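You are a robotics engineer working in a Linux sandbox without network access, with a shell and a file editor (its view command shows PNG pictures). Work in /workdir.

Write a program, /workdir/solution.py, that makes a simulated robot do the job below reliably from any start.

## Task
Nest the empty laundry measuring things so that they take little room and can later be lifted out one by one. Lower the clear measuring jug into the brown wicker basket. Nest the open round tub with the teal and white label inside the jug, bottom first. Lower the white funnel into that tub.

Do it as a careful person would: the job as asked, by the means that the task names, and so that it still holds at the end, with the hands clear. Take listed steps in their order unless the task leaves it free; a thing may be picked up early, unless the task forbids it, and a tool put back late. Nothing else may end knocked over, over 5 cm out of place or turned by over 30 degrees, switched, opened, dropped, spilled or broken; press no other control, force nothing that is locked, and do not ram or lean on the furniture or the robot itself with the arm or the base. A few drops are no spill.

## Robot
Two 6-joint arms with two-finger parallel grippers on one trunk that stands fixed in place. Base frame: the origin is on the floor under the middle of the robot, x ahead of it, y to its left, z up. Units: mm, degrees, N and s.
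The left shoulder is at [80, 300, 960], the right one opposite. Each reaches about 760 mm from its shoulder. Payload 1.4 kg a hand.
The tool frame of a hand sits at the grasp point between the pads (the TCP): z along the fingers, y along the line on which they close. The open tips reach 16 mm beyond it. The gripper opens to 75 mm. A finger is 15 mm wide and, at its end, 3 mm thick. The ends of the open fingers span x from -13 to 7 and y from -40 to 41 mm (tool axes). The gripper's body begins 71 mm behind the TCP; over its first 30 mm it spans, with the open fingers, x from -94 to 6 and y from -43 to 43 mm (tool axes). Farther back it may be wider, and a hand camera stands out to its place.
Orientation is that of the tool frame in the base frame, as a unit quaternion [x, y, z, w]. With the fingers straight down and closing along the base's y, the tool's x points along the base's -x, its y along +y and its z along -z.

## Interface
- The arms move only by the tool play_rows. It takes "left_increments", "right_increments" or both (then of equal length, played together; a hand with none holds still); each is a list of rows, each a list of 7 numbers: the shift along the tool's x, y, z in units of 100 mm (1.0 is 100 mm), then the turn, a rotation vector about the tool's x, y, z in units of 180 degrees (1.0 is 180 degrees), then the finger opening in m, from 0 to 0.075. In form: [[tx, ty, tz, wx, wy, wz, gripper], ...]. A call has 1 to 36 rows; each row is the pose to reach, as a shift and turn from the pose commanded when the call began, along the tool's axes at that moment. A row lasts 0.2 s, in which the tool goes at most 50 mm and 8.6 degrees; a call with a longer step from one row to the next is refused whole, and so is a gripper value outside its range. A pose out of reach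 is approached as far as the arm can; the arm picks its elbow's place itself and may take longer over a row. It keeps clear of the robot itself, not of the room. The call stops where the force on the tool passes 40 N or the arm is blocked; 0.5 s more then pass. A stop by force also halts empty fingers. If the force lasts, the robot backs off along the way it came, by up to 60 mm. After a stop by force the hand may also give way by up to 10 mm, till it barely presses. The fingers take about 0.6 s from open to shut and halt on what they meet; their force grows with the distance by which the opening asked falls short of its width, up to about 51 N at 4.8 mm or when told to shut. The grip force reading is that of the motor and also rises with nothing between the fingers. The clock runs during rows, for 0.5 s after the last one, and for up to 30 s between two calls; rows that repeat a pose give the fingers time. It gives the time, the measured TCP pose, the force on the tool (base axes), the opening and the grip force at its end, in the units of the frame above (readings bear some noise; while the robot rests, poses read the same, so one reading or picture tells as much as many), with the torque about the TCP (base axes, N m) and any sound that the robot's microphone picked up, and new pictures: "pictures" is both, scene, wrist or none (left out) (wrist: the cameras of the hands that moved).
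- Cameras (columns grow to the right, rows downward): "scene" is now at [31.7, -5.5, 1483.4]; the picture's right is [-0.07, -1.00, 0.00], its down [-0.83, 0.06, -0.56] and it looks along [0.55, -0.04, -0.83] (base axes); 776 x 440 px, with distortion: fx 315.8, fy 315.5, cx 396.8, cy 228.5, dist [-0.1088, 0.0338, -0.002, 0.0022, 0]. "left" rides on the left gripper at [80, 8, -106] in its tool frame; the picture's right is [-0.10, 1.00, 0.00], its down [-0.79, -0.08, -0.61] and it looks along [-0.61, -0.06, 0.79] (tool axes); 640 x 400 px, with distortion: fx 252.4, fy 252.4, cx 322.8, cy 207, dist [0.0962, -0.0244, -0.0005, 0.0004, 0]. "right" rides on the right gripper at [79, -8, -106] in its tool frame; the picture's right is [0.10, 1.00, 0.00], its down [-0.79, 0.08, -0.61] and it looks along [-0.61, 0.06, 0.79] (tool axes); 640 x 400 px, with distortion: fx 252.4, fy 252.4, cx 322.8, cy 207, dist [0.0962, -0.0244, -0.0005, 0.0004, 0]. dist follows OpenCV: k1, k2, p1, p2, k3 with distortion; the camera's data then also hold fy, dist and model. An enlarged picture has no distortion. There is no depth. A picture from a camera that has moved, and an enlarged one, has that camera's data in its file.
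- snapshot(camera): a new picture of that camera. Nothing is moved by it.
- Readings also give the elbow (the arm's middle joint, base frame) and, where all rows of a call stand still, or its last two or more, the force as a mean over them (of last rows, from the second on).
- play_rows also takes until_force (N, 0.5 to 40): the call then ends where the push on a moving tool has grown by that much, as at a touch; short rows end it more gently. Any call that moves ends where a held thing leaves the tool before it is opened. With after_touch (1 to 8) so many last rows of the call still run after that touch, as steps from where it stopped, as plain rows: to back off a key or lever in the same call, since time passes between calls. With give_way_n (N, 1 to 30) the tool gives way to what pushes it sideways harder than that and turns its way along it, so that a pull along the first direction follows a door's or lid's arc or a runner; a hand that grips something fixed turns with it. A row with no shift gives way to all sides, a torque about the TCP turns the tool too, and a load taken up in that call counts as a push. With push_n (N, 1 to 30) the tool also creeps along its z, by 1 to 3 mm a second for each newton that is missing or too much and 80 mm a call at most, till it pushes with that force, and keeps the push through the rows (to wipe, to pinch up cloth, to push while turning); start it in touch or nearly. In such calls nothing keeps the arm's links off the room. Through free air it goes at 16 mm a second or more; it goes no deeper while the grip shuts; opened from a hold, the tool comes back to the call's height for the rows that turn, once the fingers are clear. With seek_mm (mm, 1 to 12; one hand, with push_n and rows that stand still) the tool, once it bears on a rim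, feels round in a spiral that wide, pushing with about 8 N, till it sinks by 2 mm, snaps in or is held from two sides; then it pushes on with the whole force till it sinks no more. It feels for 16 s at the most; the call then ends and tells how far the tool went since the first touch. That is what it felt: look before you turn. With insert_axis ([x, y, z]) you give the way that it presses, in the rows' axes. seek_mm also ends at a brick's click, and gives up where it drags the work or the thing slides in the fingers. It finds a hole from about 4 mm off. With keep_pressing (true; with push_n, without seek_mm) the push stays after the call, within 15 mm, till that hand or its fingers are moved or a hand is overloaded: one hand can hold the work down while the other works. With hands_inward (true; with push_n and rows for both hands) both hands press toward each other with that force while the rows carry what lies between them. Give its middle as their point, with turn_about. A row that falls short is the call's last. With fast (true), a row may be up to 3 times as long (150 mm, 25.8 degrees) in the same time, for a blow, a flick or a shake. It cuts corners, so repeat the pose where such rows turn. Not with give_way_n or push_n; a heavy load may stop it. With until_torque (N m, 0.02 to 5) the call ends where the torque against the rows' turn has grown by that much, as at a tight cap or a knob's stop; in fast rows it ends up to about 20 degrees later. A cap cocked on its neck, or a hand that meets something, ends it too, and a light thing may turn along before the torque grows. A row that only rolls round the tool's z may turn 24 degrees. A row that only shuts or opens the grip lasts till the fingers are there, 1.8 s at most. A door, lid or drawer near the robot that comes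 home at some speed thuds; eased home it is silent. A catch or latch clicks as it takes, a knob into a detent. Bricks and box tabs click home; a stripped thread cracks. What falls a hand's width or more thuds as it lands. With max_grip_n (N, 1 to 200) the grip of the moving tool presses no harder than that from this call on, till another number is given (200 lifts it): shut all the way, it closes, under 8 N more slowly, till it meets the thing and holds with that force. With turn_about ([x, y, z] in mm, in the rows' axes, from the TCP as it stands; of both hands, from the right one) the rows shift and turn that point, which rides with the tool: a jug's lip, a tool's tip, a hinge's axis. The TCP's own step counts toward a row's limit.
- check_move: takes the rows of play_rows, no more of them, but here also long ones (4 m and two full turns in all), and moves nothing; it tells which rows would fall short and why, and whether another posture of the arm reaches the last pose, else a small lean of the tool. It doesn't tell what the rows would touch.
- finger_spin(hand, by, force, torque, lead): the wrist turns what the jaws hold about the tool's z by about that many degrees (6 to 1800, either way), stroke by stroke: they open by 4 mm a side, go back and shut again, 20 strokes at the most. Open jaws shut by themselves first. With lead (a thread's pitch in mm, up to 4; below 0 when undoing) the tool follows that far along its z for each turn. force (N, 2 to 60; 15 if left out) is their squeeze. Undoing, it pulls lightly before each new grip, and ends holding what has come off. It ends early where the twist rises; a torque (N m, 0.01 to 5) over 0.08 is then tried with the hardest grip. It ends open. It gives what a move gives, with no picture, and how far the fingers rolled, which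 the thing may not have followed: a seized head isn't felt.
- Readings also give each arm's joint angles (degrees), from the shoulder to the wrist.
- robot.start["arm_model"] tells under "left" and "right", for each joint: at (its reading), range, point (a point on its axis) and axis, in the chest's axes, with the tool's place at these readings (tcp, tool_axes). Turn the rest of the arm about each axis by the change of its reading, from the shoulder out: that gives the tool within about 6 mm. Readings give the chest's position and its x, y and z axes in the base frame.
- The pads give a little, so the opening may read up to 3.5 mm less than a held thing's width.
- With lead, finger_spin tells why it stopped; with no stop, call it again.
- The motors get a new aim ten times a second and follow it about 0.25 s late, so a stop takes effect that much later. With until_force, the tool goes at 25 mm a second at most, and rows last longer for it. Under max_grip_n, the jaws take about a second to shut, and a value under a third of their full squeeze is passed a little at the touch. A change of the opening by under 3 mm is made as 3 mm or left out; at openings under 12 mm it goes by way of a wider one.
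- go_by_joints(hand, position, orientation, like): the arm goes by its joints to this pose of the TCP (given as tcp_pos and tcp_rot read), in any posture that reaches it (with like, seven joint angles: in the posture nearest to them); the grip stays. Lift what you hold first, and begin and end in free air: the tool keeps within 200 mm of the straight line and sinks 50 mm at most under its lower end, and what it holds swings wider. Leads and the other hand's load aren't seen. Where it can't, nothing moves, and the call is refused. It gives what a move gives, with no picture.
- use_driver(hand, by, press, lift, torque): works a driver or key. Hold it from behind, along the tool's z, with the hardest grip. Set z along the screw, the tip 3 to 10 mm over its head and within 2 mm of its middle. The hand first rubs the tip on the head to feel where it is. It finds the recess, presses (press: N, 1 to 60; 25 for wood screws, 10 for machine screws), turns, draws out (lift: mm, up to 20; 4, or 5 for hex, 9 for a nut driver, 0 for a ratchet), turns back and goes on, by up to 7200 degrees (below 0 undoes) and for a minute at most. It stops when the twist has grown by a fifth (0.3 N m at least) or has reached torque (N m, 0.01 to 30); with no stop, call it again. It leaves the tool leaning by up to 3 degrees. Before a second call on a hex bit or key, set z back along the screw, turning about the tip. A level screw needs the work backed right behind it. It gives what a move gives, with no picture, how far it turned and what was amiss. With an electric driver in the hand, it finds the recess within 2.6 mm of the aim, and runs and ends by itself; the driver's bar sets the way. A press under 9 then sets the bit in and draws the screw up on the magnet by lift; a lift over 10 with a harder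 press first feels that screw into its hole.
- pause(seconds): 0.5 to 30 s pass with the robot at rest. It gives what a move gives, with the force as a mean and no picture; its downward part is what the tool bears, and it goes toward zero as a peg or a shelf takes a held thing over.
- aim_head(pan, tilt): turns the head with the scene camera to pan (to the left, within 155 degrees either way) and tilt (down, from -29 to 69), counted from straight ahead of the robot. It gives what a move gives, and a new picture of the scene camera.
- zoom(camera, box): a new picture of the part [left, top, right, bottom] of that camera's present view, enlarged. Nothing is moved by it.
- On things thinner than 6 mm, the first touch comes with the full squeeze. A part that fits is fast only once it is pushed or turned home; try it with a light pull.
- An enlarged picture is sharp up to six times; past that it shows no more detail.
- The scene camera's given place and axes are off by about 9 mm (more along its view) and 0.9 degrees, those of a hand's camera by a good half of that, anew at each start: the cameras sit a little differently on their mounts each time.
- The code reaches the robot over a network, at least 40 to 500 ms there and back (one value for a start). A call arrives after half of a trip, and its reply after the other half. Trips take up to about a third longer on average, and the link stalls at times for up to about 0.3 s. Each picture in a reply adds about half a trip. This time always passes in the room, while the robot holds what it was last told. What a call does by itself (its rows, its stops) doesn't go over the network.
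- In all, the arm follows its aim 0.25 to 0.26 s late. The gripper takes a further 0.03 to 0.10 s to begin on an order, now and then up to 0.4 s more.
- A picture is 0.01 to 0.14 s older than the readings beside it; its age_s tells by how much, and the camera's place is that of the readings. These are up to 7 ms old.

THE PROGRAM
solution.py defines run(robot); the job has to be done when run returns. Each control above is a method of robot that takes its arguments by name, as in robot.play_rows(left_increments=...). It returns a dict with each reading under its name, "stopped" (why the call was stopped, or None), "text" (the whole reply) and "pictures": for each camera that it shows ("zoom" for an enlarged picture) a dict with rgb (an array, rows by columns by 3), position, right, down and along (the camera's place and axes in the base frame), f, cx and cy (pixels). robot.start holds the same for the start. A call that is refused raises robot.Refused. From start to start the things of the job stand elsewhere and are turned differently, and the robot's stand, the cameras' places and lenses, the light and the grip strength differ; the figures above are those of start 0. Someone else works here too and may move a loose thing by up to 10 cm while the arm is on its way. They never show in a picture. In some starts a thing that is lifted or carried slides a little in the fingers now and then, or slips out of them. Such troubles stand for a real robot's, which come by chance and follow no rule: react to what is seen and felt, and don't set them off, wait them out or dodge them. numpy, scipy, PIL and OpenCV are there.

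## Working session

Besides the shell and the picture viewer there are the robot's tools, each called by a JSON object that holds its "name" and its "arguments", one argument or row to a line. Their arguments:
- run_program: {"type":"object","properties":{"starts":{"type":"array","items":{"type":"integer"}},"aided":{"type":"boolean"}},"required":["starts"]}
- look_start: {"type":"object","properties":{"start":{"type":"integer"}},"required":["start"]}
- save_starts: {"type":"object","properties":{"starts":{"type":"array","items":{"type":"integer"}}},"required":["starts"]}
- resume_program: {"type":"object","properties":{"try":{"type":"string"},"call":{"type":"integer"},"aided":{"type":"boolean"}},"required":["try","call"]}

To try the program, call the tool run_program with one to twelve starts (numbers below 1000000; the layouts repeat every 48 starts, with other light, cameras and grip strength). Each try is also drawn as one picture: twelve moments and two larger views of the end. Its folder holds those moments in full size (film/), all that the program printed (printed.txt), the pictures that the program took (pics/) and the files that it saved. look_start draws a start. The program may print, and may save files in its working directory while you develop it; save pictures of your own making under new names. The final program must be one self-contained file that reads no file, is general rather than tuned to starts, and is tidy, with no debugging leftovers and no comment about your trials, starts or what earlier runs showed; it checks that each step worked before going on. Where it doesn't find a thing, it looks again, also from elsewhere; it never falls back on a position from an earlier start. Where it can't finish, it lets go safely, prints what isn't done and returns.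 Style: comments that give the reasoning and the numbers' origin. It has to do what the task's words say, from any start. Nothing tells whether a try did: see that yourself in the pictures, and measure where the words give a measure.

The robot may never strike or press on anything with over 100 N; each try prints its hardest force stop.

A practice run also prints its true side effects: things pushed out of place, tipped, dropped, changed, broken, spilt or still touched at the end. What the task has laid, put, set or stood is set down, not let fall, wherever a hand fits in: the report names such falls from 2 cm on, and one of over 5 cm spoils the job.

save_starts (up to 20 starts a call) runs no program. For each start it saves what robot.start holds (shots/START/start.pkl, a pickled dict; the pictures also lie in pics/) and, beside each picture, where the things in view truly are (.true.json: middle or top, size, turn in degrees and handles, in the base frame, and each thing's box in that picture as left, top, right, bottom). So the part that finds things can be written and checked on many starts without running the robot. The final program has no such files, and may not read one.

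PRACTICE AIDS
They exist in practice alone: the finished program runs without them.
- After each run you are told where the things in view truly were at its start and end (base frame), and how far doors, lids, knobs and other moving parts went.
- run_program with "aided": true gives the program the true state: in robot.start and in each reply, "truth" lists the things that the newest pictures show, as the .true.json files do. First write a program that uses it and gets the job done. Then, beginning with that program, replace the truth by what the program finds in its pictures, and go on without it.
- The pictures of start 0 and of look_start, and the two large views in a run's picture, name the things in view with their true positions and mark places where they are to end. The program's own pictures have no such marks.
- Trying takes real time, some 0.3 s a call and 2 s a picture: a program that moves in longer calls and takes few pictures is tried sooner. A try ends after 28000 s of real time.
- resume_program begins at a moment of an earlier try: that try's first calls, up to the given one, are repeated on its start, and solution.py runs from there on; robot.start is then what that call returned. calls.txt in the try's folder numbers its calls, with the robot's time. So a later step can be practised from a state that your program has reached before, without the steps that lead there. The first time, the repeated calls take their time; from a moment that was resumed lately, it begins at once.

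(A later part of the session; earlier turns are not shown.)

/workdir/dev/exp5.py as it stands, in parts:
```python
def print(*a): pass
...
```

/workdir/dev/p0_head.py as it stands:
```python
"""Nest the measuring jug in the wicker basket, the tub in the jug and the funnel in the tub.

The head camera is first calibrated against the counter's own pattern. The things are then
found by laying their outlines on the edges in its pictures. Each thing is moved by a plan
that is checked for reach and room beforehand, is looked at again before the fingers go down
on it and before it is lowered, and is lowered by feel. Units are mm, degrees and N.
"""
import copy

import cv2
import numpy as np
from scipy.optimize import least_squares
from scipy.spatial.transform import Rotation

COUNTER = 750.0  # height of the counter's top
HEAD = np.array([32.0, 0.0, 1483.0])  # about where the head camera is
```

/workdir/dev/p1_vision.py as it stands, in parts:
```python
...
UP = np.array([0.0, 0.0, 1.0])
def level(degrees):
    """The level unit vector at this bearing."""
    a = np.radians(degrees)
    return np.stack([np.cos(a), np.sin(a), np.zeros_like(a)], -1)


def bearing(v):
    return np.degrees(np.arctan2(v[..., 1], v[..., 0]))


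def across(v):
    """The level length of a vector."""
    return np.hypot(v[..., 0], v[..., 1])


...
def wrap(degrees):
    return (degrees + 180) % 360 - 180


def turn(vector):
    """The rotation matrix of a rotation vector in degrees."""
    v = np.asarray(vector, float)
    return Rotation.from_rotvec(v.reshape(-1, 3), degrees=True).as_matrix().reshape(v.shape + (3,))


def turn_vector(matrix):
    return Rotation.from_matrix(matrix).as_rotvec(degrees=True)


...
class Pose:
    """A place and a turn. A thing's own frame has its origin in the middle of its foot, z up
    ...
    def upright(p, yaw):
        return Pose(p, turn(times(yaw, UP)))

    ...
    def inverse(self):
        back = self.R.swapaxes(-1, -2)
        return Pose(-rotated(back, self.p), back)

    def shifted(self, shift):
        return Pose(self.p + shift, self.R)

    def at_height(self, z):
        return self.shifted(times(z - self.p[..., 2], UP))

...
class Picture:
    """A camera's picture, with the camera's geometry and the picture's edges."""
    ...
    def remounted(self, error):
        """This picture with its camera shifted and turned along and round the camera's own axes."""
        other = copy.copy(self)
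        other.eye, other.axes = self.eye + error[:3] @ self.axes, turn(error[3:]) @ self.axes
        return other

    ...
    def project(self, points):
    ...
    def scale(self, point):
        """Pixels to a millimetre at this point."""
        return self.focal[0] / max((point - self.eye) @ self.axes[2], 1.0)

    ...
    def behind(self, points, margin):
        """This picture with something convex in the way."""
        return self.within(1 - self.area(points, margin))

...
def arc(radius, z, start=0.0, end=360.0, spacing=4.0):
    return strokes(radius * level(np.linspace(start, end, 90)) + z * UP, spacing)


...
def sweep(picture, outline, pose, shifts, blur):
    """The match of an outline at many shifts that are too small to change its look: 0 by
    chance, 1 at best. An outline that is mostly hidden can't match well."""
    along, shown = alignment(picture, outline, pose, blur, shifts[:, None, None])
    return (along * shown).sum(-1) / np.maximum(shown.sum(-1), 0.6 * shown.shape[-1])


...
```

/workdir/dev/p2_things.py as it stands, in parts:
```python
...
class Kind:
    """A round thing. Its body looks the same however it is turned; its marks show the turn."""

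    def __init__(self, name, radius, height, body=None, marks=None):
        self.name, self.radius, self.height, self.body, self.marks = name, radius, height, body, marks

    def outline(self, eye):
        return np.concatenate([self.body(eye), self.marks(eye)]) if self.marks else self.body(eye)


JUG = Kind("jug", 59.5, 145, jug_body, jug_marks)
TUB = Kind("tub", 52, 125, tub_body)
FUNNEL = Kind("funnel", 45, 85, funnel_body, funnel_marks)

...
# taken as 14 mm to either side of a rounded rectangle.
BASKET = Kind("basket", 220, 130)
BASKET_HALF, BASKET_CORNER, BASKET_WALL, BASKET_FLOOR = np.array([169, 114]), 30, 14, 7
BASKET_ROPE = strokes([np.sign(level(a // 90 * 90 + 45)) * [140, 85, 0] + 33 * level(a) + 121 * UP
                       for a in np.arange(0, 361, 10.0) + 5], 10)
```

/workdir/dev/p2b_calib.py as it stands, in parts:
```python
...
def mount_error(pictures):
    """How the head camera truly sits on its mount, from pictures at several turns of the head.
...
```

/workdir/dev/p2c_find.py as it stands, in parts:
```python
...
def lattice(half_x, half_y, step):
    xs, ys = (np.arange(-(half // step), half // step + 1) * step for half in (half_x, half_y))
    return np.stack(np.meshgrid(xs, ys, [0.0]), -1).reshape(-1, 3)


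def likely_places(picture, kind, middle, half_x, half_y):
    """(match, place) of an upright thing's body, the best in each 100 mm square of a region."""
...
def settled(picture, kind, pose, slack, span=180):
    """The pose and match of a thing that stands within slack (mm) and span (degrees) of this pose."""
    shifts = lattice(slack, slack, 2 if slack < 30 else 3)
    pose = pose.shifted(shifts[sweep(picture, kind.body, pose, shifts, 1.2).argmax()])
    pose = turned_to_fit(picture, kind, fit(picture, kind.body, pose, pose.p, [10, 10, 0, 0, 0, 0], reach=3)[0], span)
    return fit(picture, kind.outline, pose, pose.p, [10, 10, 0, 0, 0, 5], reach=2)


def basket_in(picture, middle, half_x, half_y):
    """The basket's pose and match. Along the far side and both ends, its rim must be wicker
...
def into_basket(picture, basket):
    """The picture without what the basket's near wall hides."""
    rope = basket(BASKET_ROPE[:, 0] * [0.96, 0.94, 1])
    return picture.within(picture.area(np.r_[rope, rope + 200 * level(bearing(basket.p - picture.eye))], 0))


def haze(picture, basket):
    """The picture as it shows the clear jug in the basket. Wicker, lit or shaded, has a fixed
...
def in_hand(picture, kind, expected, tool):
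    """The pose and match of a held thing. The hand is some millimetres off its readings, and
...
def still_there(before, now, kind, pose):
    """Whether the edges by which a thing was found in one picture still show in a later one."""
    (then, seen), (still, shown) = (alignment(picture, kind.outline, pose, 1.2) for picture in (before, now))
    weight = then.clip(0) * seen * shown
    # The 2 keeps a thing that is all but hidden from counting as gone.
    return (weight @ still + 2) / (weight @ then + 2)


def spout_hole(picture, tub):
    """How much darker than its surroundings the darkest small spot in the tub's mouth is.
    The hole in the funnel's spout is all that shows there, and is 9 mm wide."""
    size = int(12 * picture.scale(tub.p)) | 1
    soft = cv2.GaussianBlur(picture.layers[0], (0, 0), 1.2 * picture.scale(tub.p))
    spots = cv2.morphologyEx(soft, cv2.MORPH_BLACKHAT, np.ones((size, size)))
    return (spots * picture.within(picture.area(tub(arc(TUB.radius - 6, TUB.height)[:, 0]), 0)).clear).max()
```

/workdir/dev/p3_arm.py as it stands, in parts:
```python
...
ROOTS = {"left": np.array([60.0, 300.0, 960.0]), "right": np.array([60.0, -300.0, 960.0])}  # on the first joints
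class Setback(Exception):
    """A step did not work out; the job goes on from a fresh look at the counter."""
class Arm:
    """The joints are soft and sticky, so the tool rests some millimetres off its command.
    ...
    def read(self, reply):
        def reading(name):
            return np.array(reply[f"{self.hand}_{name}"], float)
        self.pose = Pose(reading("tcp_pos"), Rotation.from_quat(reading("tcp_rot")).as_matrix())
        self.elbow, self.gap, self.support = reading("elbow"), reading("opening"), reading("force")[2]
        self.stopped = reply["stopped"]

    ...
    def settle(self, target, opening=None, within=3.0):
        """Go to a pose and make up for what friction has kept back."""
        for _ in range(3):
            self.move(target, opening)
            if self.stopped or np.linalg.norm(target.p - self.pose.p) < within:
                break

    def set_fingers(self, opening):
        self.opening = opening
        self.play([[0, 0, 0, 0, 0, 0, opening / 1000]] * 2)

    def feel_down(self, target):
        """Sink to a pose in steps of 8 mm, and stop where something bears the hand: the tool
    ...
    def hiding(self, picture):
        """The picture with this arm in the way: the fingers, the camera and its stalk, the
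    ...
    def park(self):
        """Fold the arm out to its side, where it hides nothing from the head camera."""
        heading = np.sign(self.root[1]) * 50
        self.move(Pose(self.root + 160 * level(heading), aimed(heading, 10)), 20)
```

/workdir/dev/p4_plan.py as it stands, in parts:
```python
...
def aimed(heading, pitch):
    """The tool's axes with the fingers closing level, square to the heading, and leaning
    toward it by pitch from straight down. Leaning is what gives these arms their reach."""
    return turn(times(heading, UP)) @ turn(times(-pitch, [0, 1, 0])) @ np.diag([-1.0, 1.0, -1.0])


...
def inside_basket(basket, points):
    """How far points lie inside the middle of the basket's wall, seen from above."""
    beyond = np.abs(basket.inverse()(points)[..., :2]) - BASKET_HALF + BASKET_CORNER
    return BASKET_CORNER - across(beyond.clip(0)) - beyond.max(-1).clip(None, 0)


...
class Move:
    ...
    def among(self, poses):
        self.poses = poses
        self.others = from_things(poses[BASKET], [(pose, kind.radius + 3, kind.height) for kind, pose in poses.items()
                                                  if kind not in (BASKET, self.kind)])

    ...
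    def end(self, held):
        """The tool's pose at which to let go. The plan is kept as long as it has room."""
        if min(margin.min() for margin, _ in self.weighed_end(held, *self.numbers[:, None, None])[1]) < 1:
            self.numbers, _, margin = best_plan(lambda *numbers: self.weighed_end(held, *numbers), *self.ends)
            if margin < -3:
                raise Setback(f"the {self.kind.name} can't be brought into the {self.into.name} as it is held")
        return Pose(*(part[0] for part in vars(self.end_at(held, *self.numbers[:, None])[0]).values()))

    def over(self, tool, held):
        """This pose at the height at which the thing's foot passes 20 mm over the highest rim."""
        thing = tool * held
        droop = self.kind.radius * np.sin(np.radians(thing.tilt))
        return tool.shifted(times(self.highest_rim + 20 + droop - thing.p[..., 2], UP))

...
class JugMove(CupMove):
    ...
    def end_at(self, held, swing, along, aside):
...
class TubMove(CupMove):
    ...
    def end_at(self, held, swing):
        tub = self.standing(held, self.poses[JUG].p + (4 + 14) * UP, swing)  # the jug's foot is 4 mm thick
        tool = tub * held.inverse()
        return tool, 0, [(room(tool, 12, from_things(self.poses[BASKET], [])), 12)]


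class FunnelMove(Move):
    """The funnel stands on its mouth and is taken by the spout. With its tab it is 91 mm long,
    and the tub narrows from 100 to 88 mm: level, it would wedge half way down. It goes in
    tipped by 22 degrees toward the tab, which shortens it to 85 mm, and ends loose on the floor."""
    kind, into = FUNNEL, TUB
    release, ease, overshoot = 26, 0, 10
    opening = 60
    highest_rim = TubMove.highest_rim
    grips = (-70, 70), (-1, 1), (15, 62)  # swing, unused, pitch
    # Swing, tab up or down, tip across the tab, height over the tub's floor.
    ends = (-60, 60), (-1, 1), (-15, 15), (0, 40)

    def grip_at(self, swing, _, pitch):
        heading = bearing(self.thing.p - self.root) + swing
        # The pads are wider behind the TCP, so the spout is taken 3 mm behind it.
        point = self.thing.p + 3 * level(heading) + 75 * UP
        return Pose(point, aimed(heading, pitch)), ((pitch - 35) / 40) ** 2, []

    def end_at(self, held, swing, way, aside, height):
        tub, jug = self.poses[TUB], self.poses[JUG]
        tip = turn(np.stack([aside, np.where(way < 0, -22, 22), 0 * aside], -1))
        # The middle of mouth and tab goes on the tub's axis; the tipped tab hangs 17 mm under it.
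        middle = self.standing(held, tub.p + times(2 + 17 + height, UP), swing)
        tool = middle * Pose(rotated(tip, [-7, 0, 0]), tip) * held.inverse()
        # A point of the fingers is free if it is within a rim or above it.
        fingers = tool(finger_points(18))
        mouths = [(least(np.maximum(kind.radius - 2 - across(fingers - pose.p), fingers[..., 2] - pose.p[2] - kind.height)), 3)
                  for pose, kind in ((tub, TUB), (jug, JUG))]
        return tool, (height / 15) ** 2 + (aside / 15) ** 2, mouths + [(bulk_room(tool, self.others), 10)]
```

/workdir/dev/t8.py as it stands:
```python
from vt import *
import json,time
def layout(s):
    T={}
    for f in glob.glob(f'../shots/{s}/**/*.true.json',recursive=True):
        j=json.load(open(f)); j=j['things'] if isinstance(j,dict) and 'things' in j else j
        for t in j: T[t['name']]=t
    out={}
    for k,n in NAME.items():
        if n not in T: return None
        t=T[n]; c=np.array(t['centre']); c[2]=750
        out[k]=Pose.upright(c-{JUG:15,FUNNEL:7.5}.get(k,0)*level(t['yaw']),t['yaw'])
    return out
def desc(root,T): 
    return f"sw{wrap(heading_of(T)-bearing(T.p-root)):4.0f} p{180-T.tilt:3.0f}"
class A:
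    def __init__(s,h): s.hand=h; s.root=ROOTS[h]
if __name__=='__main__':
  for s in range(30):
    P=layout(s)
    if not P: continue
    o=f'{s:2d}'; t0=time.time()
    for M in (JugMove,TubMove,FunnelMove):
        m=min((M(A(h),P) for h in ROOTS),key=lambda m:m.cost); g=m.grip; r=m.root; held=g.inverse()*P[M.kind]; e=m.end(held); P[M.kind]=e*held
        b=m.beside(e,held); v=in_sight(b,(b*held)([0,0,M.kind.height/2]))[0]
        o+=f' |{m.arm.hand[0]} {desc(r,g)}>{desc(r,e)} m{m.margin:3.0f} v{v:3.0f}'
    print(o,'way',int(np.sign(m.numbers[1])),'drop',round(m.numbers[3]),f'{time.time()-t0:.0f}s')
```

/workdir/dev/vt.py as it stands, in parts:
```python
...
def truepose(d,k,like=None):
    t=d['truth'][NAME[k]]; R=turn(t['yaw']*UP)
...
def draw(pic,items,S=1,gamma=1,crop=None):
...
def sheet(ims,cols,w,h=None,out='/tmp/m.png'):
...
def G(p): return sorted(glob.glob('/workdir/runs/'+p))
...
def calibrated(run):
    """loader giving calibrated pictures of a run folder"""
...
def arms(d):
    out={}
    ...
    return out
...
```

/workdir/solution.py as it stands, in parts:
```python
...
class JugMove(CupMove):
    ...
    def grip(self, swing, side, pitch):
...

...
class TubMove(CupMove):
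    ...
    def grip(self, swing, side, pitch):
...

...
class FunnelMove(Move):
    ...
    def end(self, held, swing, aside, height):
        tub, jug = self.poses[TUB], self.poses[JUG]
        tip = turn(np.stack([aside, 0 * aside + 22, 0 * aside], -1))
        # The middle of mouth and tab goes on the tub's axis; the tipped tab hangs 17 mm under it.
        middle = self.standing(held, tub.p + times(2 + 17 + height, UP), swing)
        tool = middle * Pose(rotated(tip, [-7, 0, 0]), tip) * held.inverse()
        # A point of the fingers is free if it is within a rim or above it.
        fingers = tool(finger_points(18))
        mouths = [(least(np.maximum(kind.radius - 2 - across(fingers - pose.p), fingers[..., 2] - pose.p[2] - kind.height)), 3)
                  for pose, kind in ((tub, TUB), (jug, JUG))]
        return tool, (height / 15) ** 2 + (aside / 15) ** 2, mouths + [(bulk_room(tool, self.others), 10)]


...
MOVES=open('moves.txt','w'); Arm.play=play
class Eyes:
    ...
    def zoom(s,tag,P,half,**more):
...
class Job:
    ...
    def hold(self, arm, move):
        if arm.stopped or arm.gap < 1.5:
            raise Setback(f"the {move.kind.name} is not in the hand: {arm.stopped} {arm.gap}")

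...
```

```bash
cd /workdir/dev && python3 - <<'E'
s=open('p4_plan.py').read()
s=s.replace('''    # Swing, tab up or down, tip across the tab, height over the tub's floor.
    ends = (-60, 60), (-1, 1), (-15, 15), (0, 40)''','''    ends = (-60, 60), (-15, 15), (0, 44)  # swing, tip across the tab, height over the tub's floor''')
s=s.replace("def end_at(self, held, swing, way, aside, height):","def end_at(self, held, swing, aside, height):").replace("np.where(way < 0, -22, 22), 0 * aside]","0 * aside + 22, 0 * aside]")
s=s.replace('''        return Pose(*(part[0] for part in vars(self.end_at(held, *self.numbers[:, None])[0]).values()))''','''        return self.end_at(held, *self.numbers)[0]''')
open('p4_plan.py','w').write(s)
s=open('t8.py').read()
s=s.replace("'way',int(np.sign(m.numbers[1])),'drop',round(m.numbers[3])","'drop',round(m.numbers[2])")
open('t8.py','w').write(s)
s=open('p2_things.py').read()
s=s.replace('''    """A round thing. Its body looks the same however it is turned; its marks show the turn."""

    def __init__(self, name, radius, height, body=None, marks=None):
        self.name, self.radius, self.height, self.body, self.marks = name, radius, height, body, marks
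''','''    """A round thing. Its body looks the same however it is turned; its marks show the turn.
    `sure` is the least match that counts as finding it, and is low for what shows faintly."""

    def __init__(self, name, radius, height, sure, body=None, marks=None):
        self.name, self.radius, self.height, self.sure = name, radius, height, sure
        self.body, self.marks = body, marks
''')
s=s.replace('59.5, 145, jug_body','59.5, 145, 0.3, jug_body').replace('52, 125, tub_body','52, 125, 0.5, tub_body').replace('45, 85, funnel_body','45, 85, 0.55, funnel_body').replace('220, 130)','220, 130, 0.5)')
s+='''BASKET_HULL = np.r_[BASKET_ROPE[:, 0], BASKET_ROPE[:, 0] * [0.9, 0.88, 0]]
'''
open('p2_things.py','w').write(s)
E
cat > p5_eyes.py <<'E'


# ---------------------------------------------------------------- looking

def in_basket(poses, kind):
    return kind in poses and inside_basket(poses[BASKET], poses[kind].p) > 0


def nested(poses, kind):
    """Whether a thing is where the job wants it. Side by side, two of them would be twice as far apart."""
    if kind is JUG:
        return in_basket(poses, JUG)
    outer = JUG if kind is TUB else TUB
    return nested(poses, outer) and kind in poses and across(poses[kind].p - poses[outer].p) < 45


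class Eyes:
    """The head camera."""

    def __init__(self, robot, arms):
        self.robot, self.arms, self.found_in = robot, arms, {}
        self.error = np.zeros(6)
        self.error = mount_error([self.aim(pan, tilt) for pan, tilt in ((-35, 40), (35, 40), (0, 20), (0, 55))])

    def aim(self, pan, tilt):
        self.told = Picture(self.robot.aim_head(pan=pan, tilt=tilt)["pictures"]["scene"])
        return self.past_arms(self.told.remounted(self.error))

    def past_arms(self, picture):
        for arm in self.arms:
            picture = arm.hiding(picture)
        return picture

    def close_up(self, point, half):
        """An enlarged picture of what lies within half (mm) of a point."""
        true = self.told.remounted(self.error)
        size, reach_px = np.array([true.width, true.height]), half * true.scale(point)
        middle = true.project(point).clip(0, size)
        box = np.r_[middle - reach_px, middle + reach_px].clip(0, np.tile(size, 2))
        picture = Picture(self.robot.zoom(camera="scene", box=box.astype(int).tolist())["pictures"]["zoom"])
        picture.eye, picture.axes = true.eye, picture.axes @ self.told.axes.T @ true.axes
        return self.past_arms(picture)

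    def basket_view(self, basket):
        return self.close_up(basket.p + 90 * UP, 170)

    def survey(self, known):
        """The poses of all the things that can be found. `known` is where they were last seen
        or put. If one is missing, the head is turned and looks again."""
        best = {}
        for pan in (0, 20, -20):
            best = max(self.look_round(self.aim(pan, 55), known), best, key=len)
            if len(best) == 4:
                break
        if pan:
            self.aim(0, 55)
        return best

    def look_round(self, wide, known):
        rough = basket_in(wide, np.array([550, 0, COUNTER]), 180, 500)[0]
        view = self.basket_view(rough)
        basket, match = basket_in(view, rough.p, 24, 24)
        note('basket', basket, match)
        if match < BASKET.sure:
            return {}
        poses = {BASKET: basket}
        inside = into_basket(view, basket)
        if known and in_basket(known, JUG):
            # The basket looks the same from both ends; what is in it goes along if it is moved.
            moved = Pose.upright(basket.p, wrap(2 * (basket.yaw - known[BASKET].yaw)) / 2) * Pose.upright(-known[BASKET].p, 0)
            self.look_into(inside, poses, moved * known[JUG])
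        tiles = []
        for kind in (TUB, FUNNEL, JUG):  # the faintest last, when the others' places are ruled out
            if kind not in poses:
                tiles = tiles or [self.close_up(np.array([510, y, COUNTER + 50]), 240) for y in (-330, 330)]
                self.look_for(kind, [tile.behind(basket(BASKET_HULL), 8) for tile in tiles], inside, poses)
        return poses

    def look_into(self, inside, poses, jug):
        """Add what stands nested in the basket, where the jug is expected."""
        tub, match = settled(inside, TUB, jug.shifted(4 * UP), 24)
        note('nested tub', tub, match)
        if match > TUB.sure:
            poses[TUB], poses[JUG], self.found_in[TUB] = tub, Pose(tub.p - 4 * UP, jug.R), inside
            note('hole', None, spout_hole(inside, tub))
            if spout_hole(inside, tub) > 0.4:
                poses[FUNNEL] = tub
            return
        view = haze(inside, poses[BASKET])
        jug, match = settled(view, JUG, jug, 24, span=24)
        note('nested jug', jug, match)
        if match > 0.7 * JUG.sure:  # against wicker it is fainter still
            poses[JUG], self.found_in[JUG] = jug, view

    def look_for(self, kind, tiles, inside, poses):
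        """Add a thing that stands by itself, on the counter or else in the basket."""
        basket = poses[BASKET]

        def free(place):
            return all(across(place - pose.p) > 80 for other, pose in poses.items() if other is not BASKET)

        places = [found for tile in tiles for found in likely_places(tile, kind, np.array([550, 0, COUNTER]), 200, 700)
                  if free(found[1]) and inside_basket(basket, found[1]) < -35]
        for _, place in sorted(places, key=lambda found: -found[0])[:2]:
            view = self.close_up(place + kind.height / 2 * UP, 45 + kind.height / 2).behind(basket(BASKET_HULL), 8)
            pose, match = settled(view, kind, Pose.upright(place, 0), 12)
            note('counter ' + kind.name, pose, match, _)
            if match > kind.sure:
                poses[kind], self.found_in[kind] = pose, view
                return
        view = haze(inside, basket) if kind is JUG else inside
        places = [found for found in likely_places(view, kind, basket.p + BASKET_FLOOR * UP, 100, 100)
                  if free(found[1]) and inside_basket(basket, found[1]) > 40]
        for _, place in sorted(places, key=lambda found: -found[0])[:1]:
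            pose, match = settled(view, kind, Pose.upright(place, 0), 12)
            note('loose ' + kind.name, pose, match, _)
            if match > kind.sure:
                poses[kind], self.found_in[kind] = pose, view
                return

    def unmoved(self, kind, poses, carried=None):
        """Whether a thing is still where it was found. `carried` is (kind, pose) of a held thing."""
        pose, basket = poses[kind], poses[BASKET]
        view = self.basket_view(basket) if in_basket(poses, kind) else self.close_up(pose.p + kind.height / 2 * UP, 45 + kind.height / 2)
        if carried:
            view = view.behind(carried[1](carried[0].hull()), 8)
        if kind is BASKET:
            now, match = basket_in(view, basket.p, 24, 24)
            note('unmoved basket', now, match)
            return match > 0.7 * BASKET.sure and across(now.p - basket.p) < 8
        if kind is JUG and in_basket(poses, JUG):
            view = haze(into_basket(view, basket), basket)
        share = still_there(self.found_in[kind], view, kind, pose)
        note('unmoved ' + kind.name, pose, share)
        return share > 0.45

    def held(self, kind, expected, tool):
        """The pose of a held thing as it is seen, or as expected if it can't be made out."""
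        view = self.close_up(expected([0, 0, kind.height / 2]), 45 + kind.height / 2)
        pose, match = in_hand(view, kind, expected, tool)
        note('expected ' + kind.name, expected, 0)
        note('held ' + kind.name, pose, match)
        return pose if match > 0.4 else expected

    def came_along(self, kind, put, lifted):
        """Whether a thing shows better where the hand would have lifted it than where it was put."""
        view = self.close_up(put.p + kind.height * UP, 130)
        there, here = (sweep(view, kind.body, pose, lattice(12, 12, 2), 1.2).max() for pose in (put, lifted))
        note('along ' + kind.name, None, there, here)
        return here > max(there, 0.8 * kind.sure)
E
python3 - <<'E'
s=open('/workdir/dev/p2_things.py').read()
s=s.replace('''        return np.concatenate([self.body(eye), self.marks(eye)]) if self.marks else self.body(eye)
''','''        return np.concatenate([self.body(eye), self.marks(eye)]) if self.marks else self.body(eye)

    def hull(self):
        return np.concatenate([arc(self.radius, z, spacing=20)[:, 0] for z in (0, self.height)])
''')
open('/workdir/dev/p2_things.py','w').write(s)
E
cat > p6_job.py <<'E'


# ---------------------------------------------------------------- the job

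class Job:
    def __init__(self, robot):
        self.arms = [Arm(robot, hand) for hand in ROOTS]
        for arm in self.arms:
            arm.move(Pose(arm.pose.p + 90 * UP, aimed(0, 15)))  # the hands start as low as the things' rims
            arm.park()
        self.eyes = Eyes(robot, self.arms)
        self.poses = {}

    def left_to_do(self):
        """Look at everything afresh; the steps whose result does not show, in their order."""
        found = self.eyes.survey(self.poses)
        self.poses = found or self.poses
        return [step for step in (JugMove, TubMove, FunnelMove) if not nested(found, step.kind)]

    def transfer(self, step):
        if step.kind not in self.poses:
            raise Setback(f"the {step.kind.name} can't be found")
        move = min((step(arm, self.poses) for arm in self.arms), key=lambda move: move.cost)
        note('plan', None, move.arm.hand, 180 - move.grip.tilt, move.margin, *move.numbers)
        if move.margin < -3:
            raise Setback(f"no hand can get at the {step.kind.name}")
        try:
            self.put(move, self.take(move))
        finally:
            self.withdraw(move.arm)

    def take(self, move):
        """Grip the thing and lift it. Returns its pose in the tool's frame."""
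        arm, name = move.arm, move.kind.name
        high = move.over(move.grip, move.grip.inverse() * move.thing)
        arm.move(high, move.opening)
        arm.settle(move.grip.at_height(move.thing.p[2] + move.kind.height + 40))
        if not self.eyes.unmoved(move.kind, self.poses):
            raise Setback(f"the {name} is no longer where it was seen")
        short = arm.feel_down(move.grip)
        if short > 5:
            raise Setback(f"the fingers met something on their way to the {name}")
        arm.set_fingers(0)
        note('grip', None, short, arm.gap)
        self.check_hold(move)
        held = arm.pose.inverse() * move.thing
        arm.settle(high, within=5)
        self.check_hold(move)
        return held

    def check_hold(self, move):
        """The walls are 3 mm thick as the fingers read them, the spout 16 mm."""
        if move.arm.gap < 1.5:
            move.arm.set_fingers(move.release)
            raise Setback(f"the {move.kind.name} is not in the hand")

    def put(self, move, held):
        """Lower the held thing into its place, or else set it back where it stood."""
        arm, lifted, first_held = move.arm, move.arm.pose, held
        for _ in range(4):
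            held = self.line_up(move, held)
            if self.eyes.unmoved(move.into, self.poses, (move.kind, arm.pose * held)) and self.lower(move, held):
                return
            # From where the thing was lifted, the arm hides nothing of the basket.
            arm.settle(move.over(arm.pose, held), within=8)
            arm.move(lifted)
            self.check_hold(move)
            self.poses = self.eyes.nest(self.poses)
            move.among(self.poses)
        raise Setback("blocked")

    def line_up(self, move, held):
        """Bring the thing beside its place and see how it hangs, till the plan holds still."""
        arm = move.arm
        for looks in range(3):
            beside = move.beside(move.end(held), held)
            step = arm.pose.inverse() * beside
            if looks and np.linalg.norm(step.p) < 25 and np.linalg.norm(turn_vector(step.R)) < 10:
                break
            arm.settle(beside, within=5)
            self.check_hold(move)
            held = arm.pose.inverse() * self.eyes.held(move.kind, arm.pose * held, arm.pose)
        return held

    def lower(self, move, held):
        """Lower the thing and let it go. Returns False, still holding it, if it is stopped on the way."""
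        arm, end = move.arm, move.end(held)
        arm.settle(move.over(end, held))
        note('over ' + move.kind.name, arm.pose * held, 0, fresh=1)
        short = arm.feel_down(end.shifted(-move.overshoot * UP)) - move.overshoot
        self.check_hold(move)
        note('down ' + move.kind.name, arm.pose * held, short, *move.numbers, fresh=1)
        if short > 25:
            return False
        thing = arm.pose * held
        self.poses[move.kind] = end * held
        arm.move(arm.pose.shifted(move.ease * level(bearing(thing.p - arm.pose.p))), move.release)
        arm.set_fingers(move.release)
        if move.kind is TUB:
            arm.move(arm.pose.shifted(50 * UP))
            if self.eyes.came_along(TUB, end * held, arm.pose * held):
                note('HANGS', None, 0)
        return True

    def withdraw(self, arm):
        arm.settle(arm.pose.at_height(max(arm.pose.p[2], 975)), within=8)
        arm.park()


def run(robot):
    job = Job(robot)
    for _ in range(7):
        steps = job.left_to_do()
        if not steps:
            return
        try:
            job.transfer(steps[0])
        except Setback as why:
            note('SETBACK', None, str(why))
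    print("Not done:", *(step.kind.name for step in job.left_to_do()))
E
python3 - <<'E'
s=open('/workdir/dev/p5_eyes.py').read()
a=s.index("    def look_round"); b=s.index("    def look_into")
s=s[:a]+'''    def look_round(self, wide, known):
        poses, inside = self.nest(wide, known)
        tiles = []
        for kind in (TUB, FUNNEL, JUG):  # the faintest last, when the others' places are ruled out
            if poses and kind not in poses:
                tiles = tiles or [self.close_up(np.array([510, y, COUNTER + 50]), 240) for y in (-330, 330)]
                self.look_for(kind, [tile.behind(poses[BASKET](BASKET_HULL), 8) for tile in tiles], inside, poses)
        return poses

    def nest(self, wide, known):
        """The poses of the basket and of what is nested in it, and a picture of its inside."""
        rough = basket_in(wide, np.array([550, 0, COUNTER]), 180, 500)[0]
        view = self.basket_view(rough)
        basket, match = basket_in(view, rough.p, 24, 24)
        note('basket', basket, match)
        if match < BASKET.sure:
            return {}, None
        poses, inside = {BASKET: basket}, into_basket(view, basket)
        if in_basket(known, JUG):
            # The basket looks the same from both ends; what is in it goes along if it is moved.
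            moved = Pose.upright(basket.p, wrap(2 * (basket.yaw - known[BASKET].yaw)) / 2) * Pose.upright(-known[BASKET].p, 0)
            self.look_into(inside, poses, moved * known[JUG])
        return poses, inside

'''+s[b:]
open('/workdir/dev/p5_eyes.py','w').write(s)
s=open('/workdir/dev/p6_job.py').read()
s=s.replace("self.poses = self.eyes.nest(self.poses)","self.poses = {**self.poses, **self.eyes.nest(self.eyes.aim(0, 55), self.poses)[0]}")
open('/workdir/dev/p6_job.py','w').write(s)
E
cat > hook.py <<'E'


# ---- dev hook
import pickle, json
LOG=open('log.txt','w'); MOVES=open('moves.txt','w')
NAME={JUG:'measuring jug',TUB:'empty stain powder tub',FUNNEL:'funnel',BASKET:'wicker basket'}
class Spy:
    def __init__(s,r): s.r=r; s.start=r.start; s.truth={}; s.n=0; s.arms=[]; s.t=0
    def __getattr__(s,name):
        def call(**kw):
            rep=getattr(s.r,name)(**kw); s.t=rep.get('t',s.t)
            for t in rep.get('truth') or []: s.truth[t['name']]=t
            if rep.get('pictures'):
                s.n+=1; arms={a.hand:dict(p=a.pose.p,R=a.pose.R,elbow=a.elbow,gap=a.gap) for a in s.arms}
                tag='head' if s.n<5 else name
                pickle.dump({'rep':rep,'arms':arms,'truth':dict(s.truth)},open(f'{s.n:03d}_{tag}.pkl','wb'))
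            return rep
        return call
_init=Arm.__init__
def init(self,robot,hand): _init(self,robot,hand); SPY.arms.append(self)
Arm.__init__=init
_play=Arm.play
def play(self,rows):
    _play(self,rows)
    print(SPY.t,self.hand[0],len(rows),self.pose.p.round(1),'Fz',self.support,'gap',self.gap,self.stopped,file=MOVES,flush=True)
    if self.stopped: note('STOP',None,self.stopped)
Arm.play=play
def note(tag,pose,*vals,fresh=0):
    if fresh and SPY.truth: SPY.snapshot(camera='scene')
    row=dict(tag=tag,n=SPY.n,t=SPY.t,vals=[v if isinstance(v,str) else round(float(v),2) for v in vals])
    k=[k for k in NAME if k.name==tag.split()[-1]]
    if pose is not None:
        row['p']=pose.p.tolist(); row['R']=pose.R.tolist()
        if k and NAME[k[0]] in SPY.truth:
            k=k[0]; t=SPY.truth[NAME[k]]
            row['err']=(pose([{JUG:15,FUNNEL:7.5}.get(k,0),0,k.height/2])-t['centre']).round().tolist()
            dy=wrap(pose.yaw-t['yaw']); row['dyaw']=round(float(0 if k is TUB else wrap(2*dy)/2 if k is BASKET else dy)); row['tilt']=[round(float(pose.tilt)),t['tilt']]; row['foot']=t['foot_top_z'][0]
    row['truth']={k.name:[*t['centre'],t['yaw'],t['tilt']] for k in NAME for t in [SPY.truth.get(NAME[k])] if t}
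    print(json.dumps(row),file=LOG,flush=True)
_run=run
def run(robot):
    global SPY
    SPY=Spy(robot); _run(SPY); note('END',None)
E
cat > mk.sh <<'E'
cd /workdir/dev; cat p0_head.py p1_vision.py p2_things.py p2b_calib.py p2c_find.py p3_arm.py p4_plan.py p5_eyes.py p6_job.py hook.py > ../solution.py; python3 -c "import ast;ast.parse(open('../solution.py').read())"
E
cat > lg.py <<'E'
import sys,json,re
def rows(f): return [json.loads(l) for l in open(f+'/log.txt')]
def show(r):
    o=f"{r['n']}:{r['tag']} "+' '.join(str(v) for v in r['vals'])
    if 'err' in r: o+=' e'+','.join(str(int(x)) for x in r['err'])+(f" y{r['dyaw']}" if r['dyaw'] else '')+(f" t{r['tilt'][0]}/{r['tilt'][1]}" if any(r['tilt']) else '')
    if r['tag'].startswith('down') and 'foot' in r: o+=f" z{r['foot']:.0f}"
    return o
if __name__=='__main__':
    pat=sys.argv[1]
    for f in sys.argv[2:]:
        print('==',f.split('/')[-1],' | '.join(show(r) for r in rows(f) if re.search(pat,r['tag'])))
E
sh mk.sh; python3 t8.py | awk '{print $1,$NF-0,$(NF-1)}' | tr '\n' ';'
```

```text
0 1 16;1 1 3;2 1 0;3 1 37;4 1 10;5 1 7;6 1 6;7 1 4;8 1 0;9 1 10;10 1 27;11 2 15;12 1 1;13 1 19;14 1 3;16 2 6;17 1 2;18 2 36;19 1 22;22 1 6;23 1 16;24 1 4;25 1 25;26 1 13;27 1 21;28 1 9;29 1 32;
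```

{"name": "run_program", "arguments": {
  "starts": [48,52,54],
  "aided": true
}}

```text
start 48: the program ran to its end; ended at 157 s after 126 calls; force stops 0; side effects: none; picture: runs/014_start48/film.png
truly, at the start (base frame, mm): measuring jug middle [464.0, -292.0, 822.0], turned 149.0 degrees; wicker basket middle [467.0, 22.0, 815.0], turned 96.0 degrees; empty stain powder tub middle [513.0, 313.0, 813.0], turned -12.0 degrees; funnel middle [579.0, -550.0, 792.0], turned 86.0 degrees; top left built-in cupboard drawer middle [559.0, 313.0, 556.0], slid to 0.0 (shut 0.0, open 353.0)
truly, at the end (base frame, mm): measuring jug middle [469.0, 72.0, 830.0], turned -129.0 degrees; wicker basket middle [467.0, 22.0, 815.0], turned 96.0 degrees; empty stain powder tub middle [478.0, 82.0, 825.0], turned -36.0 degrees; funnel middle [579.0, -550.0, 792.0], turned 86.0 degrees
truly, parts that move: top left built-in cupboard drawer slides from 0 (shut) to 353 (open) mm: 0 at the start, 0 to 0 on the way, 0 at the end; work light rocker turns from -7 (shut) to 7 (open) degrees: 7 at the start, 7 to 7 on the way, 7 at the end

start 52: the program ran to its end; ended at 140 s after 116 calls; force stops 0; side effects: none; picture: runs/014_start52/film.png
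truly, at the start (base frame, mm): measuring jug middle [512.0, -281.0, 822.0], turned -5.0 degrees; wicker basket middle [550.0, 0.0, 815.0], turned -90.0 degrees; empty stain powder tub middle [616.0, 273.0, 813.0], turned -106.0 degrees; funnel middle [455.0, -475.0, 792.0], turned -90.0 degrees; top left built-in cupboard drawer middle [609.0, 313.0, 556.0], slid to 0.0 (shut 0.0, open 353.0)
truly, at the end (base frame, mm): measuring jug middle [558.0, 0.0, 830.0], turned 14.0 degrees; wicker basket middle [550.0, 0.0, 815.0], turned -90.0 degrees; empty stain powder tub middle [544.0, -5.0, 825.0], turned -121.0 degrees; funnel middle [455.0, -475.0, 792.0], turned -90.0 degrees
truly, parts that move: top left built-in cupboard drawer slides from 0 (shut) to 353 (open) mm: 0 at the start, 0 to 0 on the way, 0 at the end; work light rocker turns from -7 (shut) to 7 (open) degrees: 7 at the start, 7 to 7 on the way, 7 at the end; lower floor light rocker turns from -7 (shut) to 7 (open) degrees: 7 at the start, 7 to 7 on the way, 7 at the end

start 54: the program ran to its end; ended at 524 s after 331 calls; force stops 0; side effects: measuring jug was dropped, not set down; measuring jug was let fall 13 cm into its place; picture: runs/014_start54/film.png
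truly, at the start (base frame, mm): measuring jug middle [437.0, -197.0, 822.0], turned -74.0 degrees; wicker basket middle [450.0, 100.0, 815.0], turned -90.0 degrees; empty stain powder tub middle [474.0, 394.0, 813.0], turned -109.0 degrees; funnel middle [491.0, -407.0, 792.0], turned -105.0 degrees; top left built-in cupboard drawer middle [509.0, 413.0, 556.0], slid to 0.0 (shut 0.0, open 353.0)
truly, at the end (base frame, mm): measuring jug middle [563.0, -174.0, 800.0], turned -53.0 degrees; wicker basket middle [451.0, 97.0, 815.0], turned -90.0 degrees; empty stain powder tub middle [474.0, 394.0, 813.0], turned -109.0 degrees; funnel middle [491.0, -407.0, 792.0], turned -105.0 degrees
truly, parts that move: top left built-in cupboard drawer slides from 0 (shut) to 353 (open) mm: 0 at the start, 0 to 0 on the way, 0 at the end; work light rocker turns from -7 (shut) to 7 (open) degrees: 7 at the start, 7 to 7 on the way, 7 at the end
Not done: jug tub funnel
```

```bash
cd /workdir && python3 dev/lg.py . runs/014_start48 runs/014_start52; python3 dev/lg.py . runs/014_start54 | cut -c1-2200; grep -n -B6 -A3 'left the' runs/014_start54/moves.txt
```

```text
== 014_start48 6:basket 0.99 e0,-1,0 | 9:counter tub 0.73 0.62 e0,0,-1 | 10:counter funnel 0.79 0.59 e-1,0,0 y-1 | 11:counter jug 0.54 0.54 e0,-1,1 y-1 | 11:plan right 39.77 23.97 11.09 -17.42 -1.85 | 12:unmoved jug 0.96 e0,-1,1 y-1 | 12:grip -1.2 4.1 | 13:expected jug 0.0 e-3,-3,5 y2 t1/3 | 13:held jug 0.42 e-7,1,8 y-4 t2/3 | 14:unmoved basket 1.0 e0,-1,0 | 15:over jug 0.0 e-7,0,8 y-3 t0/2 | 16:down jug 7.94 11.09 -17.42 -1.85 e-6,0,6 y-4 t1/2 z756 | 18:basket 0.99 e0,-1,0 | 18:nested tub 0.03 e-43,-341,10 | 18:nested jug 0.03 e6,-100,0 y6 | 21:counter tub 0.73 0.62 e0,0,-1 | 22:counter funnel 0.8 0.61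 e-1,0,0 | 23:counter jug 0.22 0.26 e226,-398,-8 y-99 | 24:counter jug 0.15 0.24 e-92,278,-7 y-47 | 24:loose jug 0.26 0.34 e1,1,0 y-3 | 26:basket 0.99 e0,-1,0 | 26:nested tub 0.04 e-44,-329,11 | 26:nested jug 0.04 e7,-100,0 y9 | 29:counter tub 0.74 0.67 e1,-1,-1 | 30:counter funnel 0.83 0.58 e-1,0,0 y-1 | 31:counter jug 0.19 0.25 e-92,289,-8 y-60 | 32:counter jug 0.24 0.24 e115,270,-8 y-2 | 32:loose jug 0.31 0.39 e4,25,0 y-114 | 33:plan left 29.23 24.94 1.58 | 34:unmoved tub 0.94 e1,-1,-1 | 34:grip -0.1 3.4 | 35:expected tub 0.0 e-3,1,2 t1/1 | 35:held tub 0.77 e2,0,-1 t2/1 | 36:unmoved jug 0.79 e4,25,0 y-114 | 37:over tub 0.0 e2,-1,0 | 38:down tub 1.04 1.58 e2,0,-1 t0/1 z776 | 39:along tub 0.66 0.11 | 41:basket 0.99 e0,-1,0 | 41:nested tub 0.72 e1,-1,-1 | 41:hole 0.49 | 41:END 
== 014_start52 6:basket 0.98 e-1,-1,0 | 9:counter tub 0.8 0.69 e0,-1,-1 | 10:counter funnel 0.85 0.66 e-2,-2,1 y1 | 11:counter jug 0.69 0.59 e-1,-4,1 | 11:plan right 41.24 20.35 -9.91 -5.74 21.85 | 12:unmoved jug 0.93 e-1,-4,1 | 12:grip 0.3 4.3 | 13:expected jug 0.0 e-2,0,0 y1 t1/2 | 13:held jug 0.51 e-10,0,10 y-2 t3/2 | 14:unmoved basket 0.99 e-1,-2,0 | 15:over jug 0.0 e-11,1,10 y-2 t0/1 | 16:down jug 9.84 -9.91 -5.74 21.85 e-10,1,7 y-2 t1/2 z757 | 18:basket 0.99 e-1,-1,0 | 18:nested tub 0.38 e-77,-280,11 | 18:nested jug 0.29 e1,-2,0 y-2 | 21:counter tub 0.8 0.69 e0,-1,-1 | 22:counter funnel 0.85 0.68 e-2,-2,1 y1 | 22:plan left 45.71 20.77 12.89 | 23:unmoved tub 0.97 e0,-1,-1 | 23:grip -1.2 4.7 | 24:expected tub 0.0 e-11,-1,4 t3/6 | 24:held tub 0.87 e3,-1,-2 t6/6 | 25:unmoved jug 0.99 e1,-2,0 y-2 | 26:over tub 0.0 e1,-1,-3 t1/1 | 27:down tub 1.37 12.89 e1,-1,-3 t1/2 z777 | 28:along tub 0.76 0.15 | 30:basket 0.99 e-1,-1,0 | 30:nested tub 0.88 e1,-1,-1 | 30:hole 0.48 | 30:END 
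== 014_start54 6:basket 0.97 e-2,0,0 | 9:counter tub 0.68 0.55 e-1,0,-1 | 10:counter funnel 0.76 0.6 e-2,-1,1 y1 | 11:counter jug 0.43 0.44 e1,-2,1 | 11:plan right 34.47 23.38 -15.67 -31.95 17.91 | 12:unmoved jug 0.96 e1,-2,1 | 12:grip -2.8 4.6 | 13:expected jug 0.0 e2,-2,2 t1/6 | 13:held jug 0.41 e-6,-2,24 y-5 t4/6 | 14:unmoved basket 0.98 e-3,-1,0 y-1 | 15:over jug 0.0 e-7,-2,27 y-3 t0/7 | 16:down jug 32.25 -15.67 -31.95 17.91 e-7,-1,27 y-3 t1/7 z755 | 18:basket 0.98 e-1,0,0 | 19:expected jug 0.0 e-9,-5,25 y-1 t1/7 | 19:held jug 0.36 e-8,-2,28 y-6 t4/7 | 20:unmoved basket 0.98 e-2,-1,0 | 21:over jug 0.0 e-9,-3,28 y-1 t1/6 | 22:down jug 31.15 -15.67 -31.95 17.91 e-10,-5,26 y2 t1/7 z751 | 24:basket 0.98 e-1,0,0 | 25:expected jug 0.0 e-10,-6,26 y5 t0/6 | 25:held jug 0.28 e-25,7,22 y-26 t4/6 | 26:unmoved basket 0.98 e-1,0,0 | 27:over jug 0.0 e-11,-5,29 y5 t0/5 | 28:down jug 32.55 -15.67 -31.95 17.91 e-10,-4,28 y5 t0/5 z752 | 30:basket 0.98 e-2,0,0 | 31:expected jug 0.0 e-11,-6,26 y5 t0/5 | 31:held jug 0.24 e-28,7,25 y-26 t4/5 | 32:unmoved basket 0.98 e-3,-1,0 y-1 | 33:over jug 0.0 e-11,-5,29 y6 t0/5 | 34:down jug 31.95 -15.67 -31.95 17.91 e-12,-4,27 y5 t1/5 z751 | 36:basket 0.98 e-2,0,0 | 36:SETBACK blocked | 38:basket 0.97 e-2,0,0 | 41:counter tub 0.68 0.55 e-1,0,-1 | 42:counter funnel 0.76 0.6 e-2,-1,1 y1 | 43:counter jug 0.28 0.31 e109,-79,22 y-171 t0/85 | 44:counter jug 0.27 0.26 e109,-79,22 y-171 t0/85 | 44:loose jug 0.15 0.22 e-84,135,30 y-83 t0/85 | 46:basket 0.96 e-2,-1,0 | 49:counter tub 0.67 0.55 e0,0,-1 | 50:counter funnel 0.78 0.62 e-2,-1,1 y1 | 51:counter jug 0.24 0.27 e108,-76,22 y-170 t0/85 | 52:counter jug 0.16 0.25 e60,-468,22 y6 t0/85 | 52:loose jug 0.13 0.21 e-65,309,30 t0/85 | 54:basket 0.96 e-3,0,0 | 57:counter tub 0.68 0.56 e-1,1,-1 | 58:counter funnel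 0.76 0.6 e-2,0,1 y1 | 59:counter jug 0.25 0.31 e107,-78,23 y-173 t0/85 | 60:counter jug 0.14 0.28 e-51,56,23 y131 t0/85 | 60:loose jug 0.19 0.19 e-82,158,29 y-78 t0/85 | 61:SETBACK the jug can't be found | 63:basket 0.96 e-3,0,0 | 66:counter tub 0.68 0.56 e-1,0,-1 | 67:counter funnel 0.76 0.62 e-2,-1,1 y2 | 68:counter jug 0.28 0.31 e108,-79,22 y-171 t0/85 | 69:counter jug 0.28 0.27 e108,-79,23 
```

View /workdir/runs/014_start54/film.png

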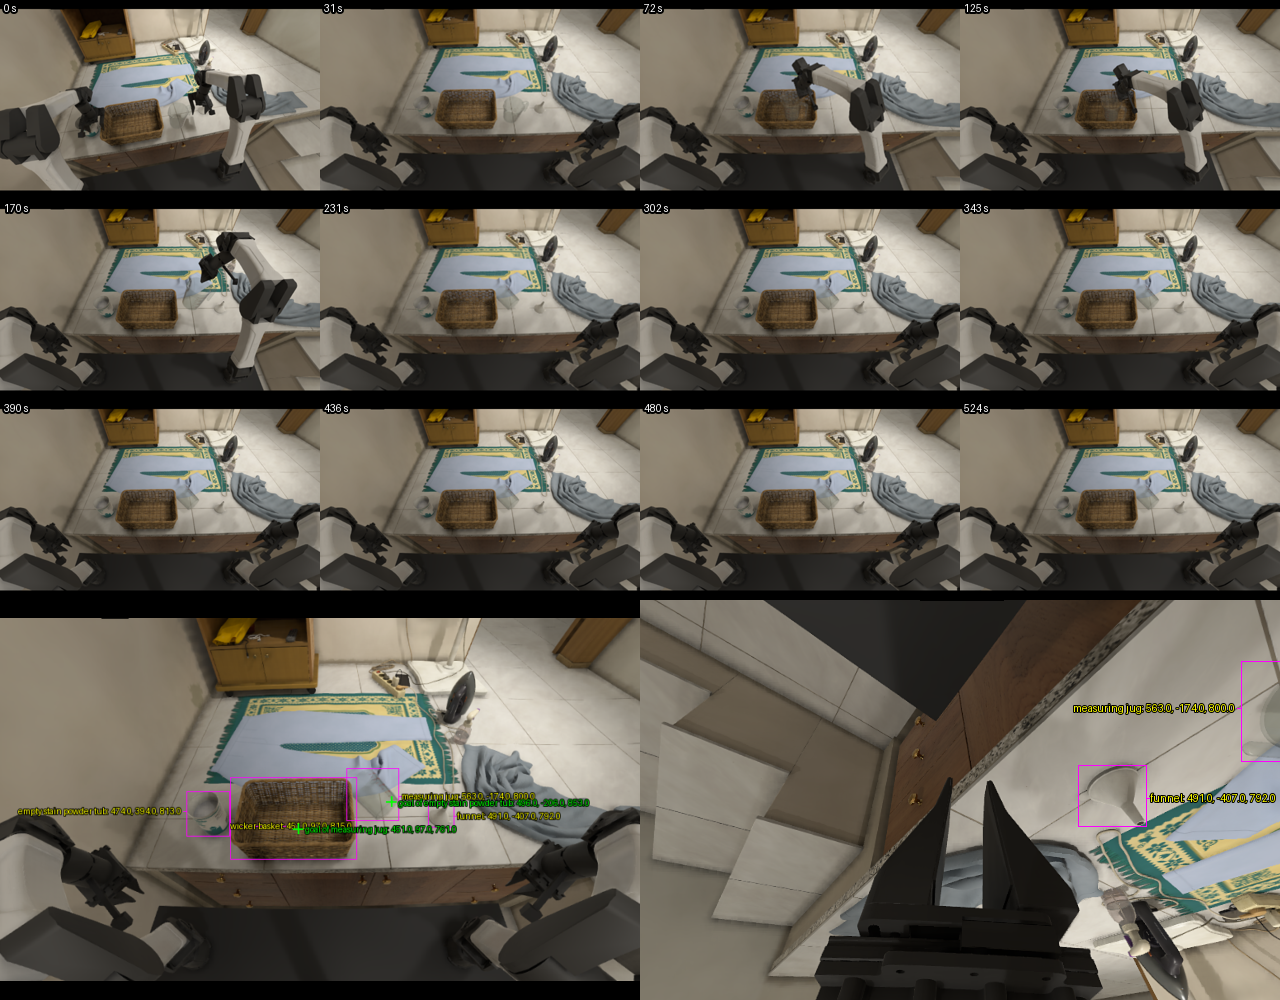

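```bash
cd /workdir/dev && python3 - <<'E'
from lg import *
for r in rows('../runs/014_start48'):
    if 11<r['n']<19: print(r['n'],r['t'],r['tag'],[round(x) for x in r.get('p',[])],r['truth']['jug'])
E
grep -n '' ../runs/014_start48/moves.txt | sed -n '38,50p'
cat > t15.py <<'E'
from vt import *
ims=[]
for r,n in (('014_start48',41),('014_start52',30),('014_start48',18),('014_start48',16)):
    L=calibrated(r); d,p=L(G(r+f'/{n:03d}_*.pkl')[0]); T=truepose(d,TUB if n>20 else JUG)
    ims.append(draw(p,[],S=2,crop=(T.p+100*UP,85 if n>20 else 200)))
sheet(ims,4,400)
E
python3 t15.py
```

```text
12 32.5 unmoved jug [476, -301, 750] [464.0, -292.0, 822.0, 149.0, 0]
12 40.9 grip [] [467.0, -296.0, 823.0, 146.0, 1]
13 49.0 expected jug [472, -86, 904] [465.0, -94.0, 971.0, -128.0, 3]
13 49.0 held jug [467, -85, 906] [465.0, -94.0, 971.0, -128.0, 3]
14 49.0 unmoved basket [467, 21, 750] [465.0, -94.0, 971.0, -128.0, 3]
15 51.9 over jug [471, 4, 899] [468.0, -7.0, 963.0, -129.0, 2]
16 71.6 down jug [474, 6, 765] [469.0, -6.0, 831.0, -129.0, 2]
18 82.3 basket [467, 21, 750] [466.0, 68.0, 830.0, -129.0, 0]
18 82.3 nested tub [470, -28, 761] [466.0, 68.0, 830.0, -129.0, 0]
18 82.3 nested jug [480, -19, 757] [466.0, 68.0, 830.0, -129.0, 0]
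38:68.7 r 2 [515.1 -39.4 899.9] Fz 0.4 gap 4.1 None
39:69.7 r 2 [515.8 -37.2 898. ] Fz 1.2 gap 4.1 None
40:70.6 r 2 [517.7 -38.6 896.4] Fz 6.9 gap 4.3 None
41:71.6 r 2 [517.9 -38.9 896.8] Fz 2.4 gap 4.3 None
42:73.3 r 2 [517.9 -39.3 897.4] Fz 0.1 gap 30.2 None
43:74.3 r 2 [517.9 -39.3 897.4] Fz 0.2 gap 30.2 None
44:75.7 r 4 [518.8 -38.6 959.6] Fz -1.2 gap 30.2 None
45:76.7 r 2 [519.6 -38.8 975.6] Fz -0.1 gap 30.2 None
46:81.3 r 20 [ 162.6 -420.4  959.5] Fz -2.1 gap 20.3 None
47:109.4 l 14 [ 509.9  364.1 1046.8] Fz -3.7 gap 44.5 None
48:111.1 l 6 [514.1 364.1 921. ] Fz 2.3 gap 44.5 None
49:112.1 l 2 [512.8 362.4 913.6] Fz 2.2 gap 44.5 None
50:113.2 l 2 [512.5 362.7 905. ] Fz 2.2 gap 44.5 None
```

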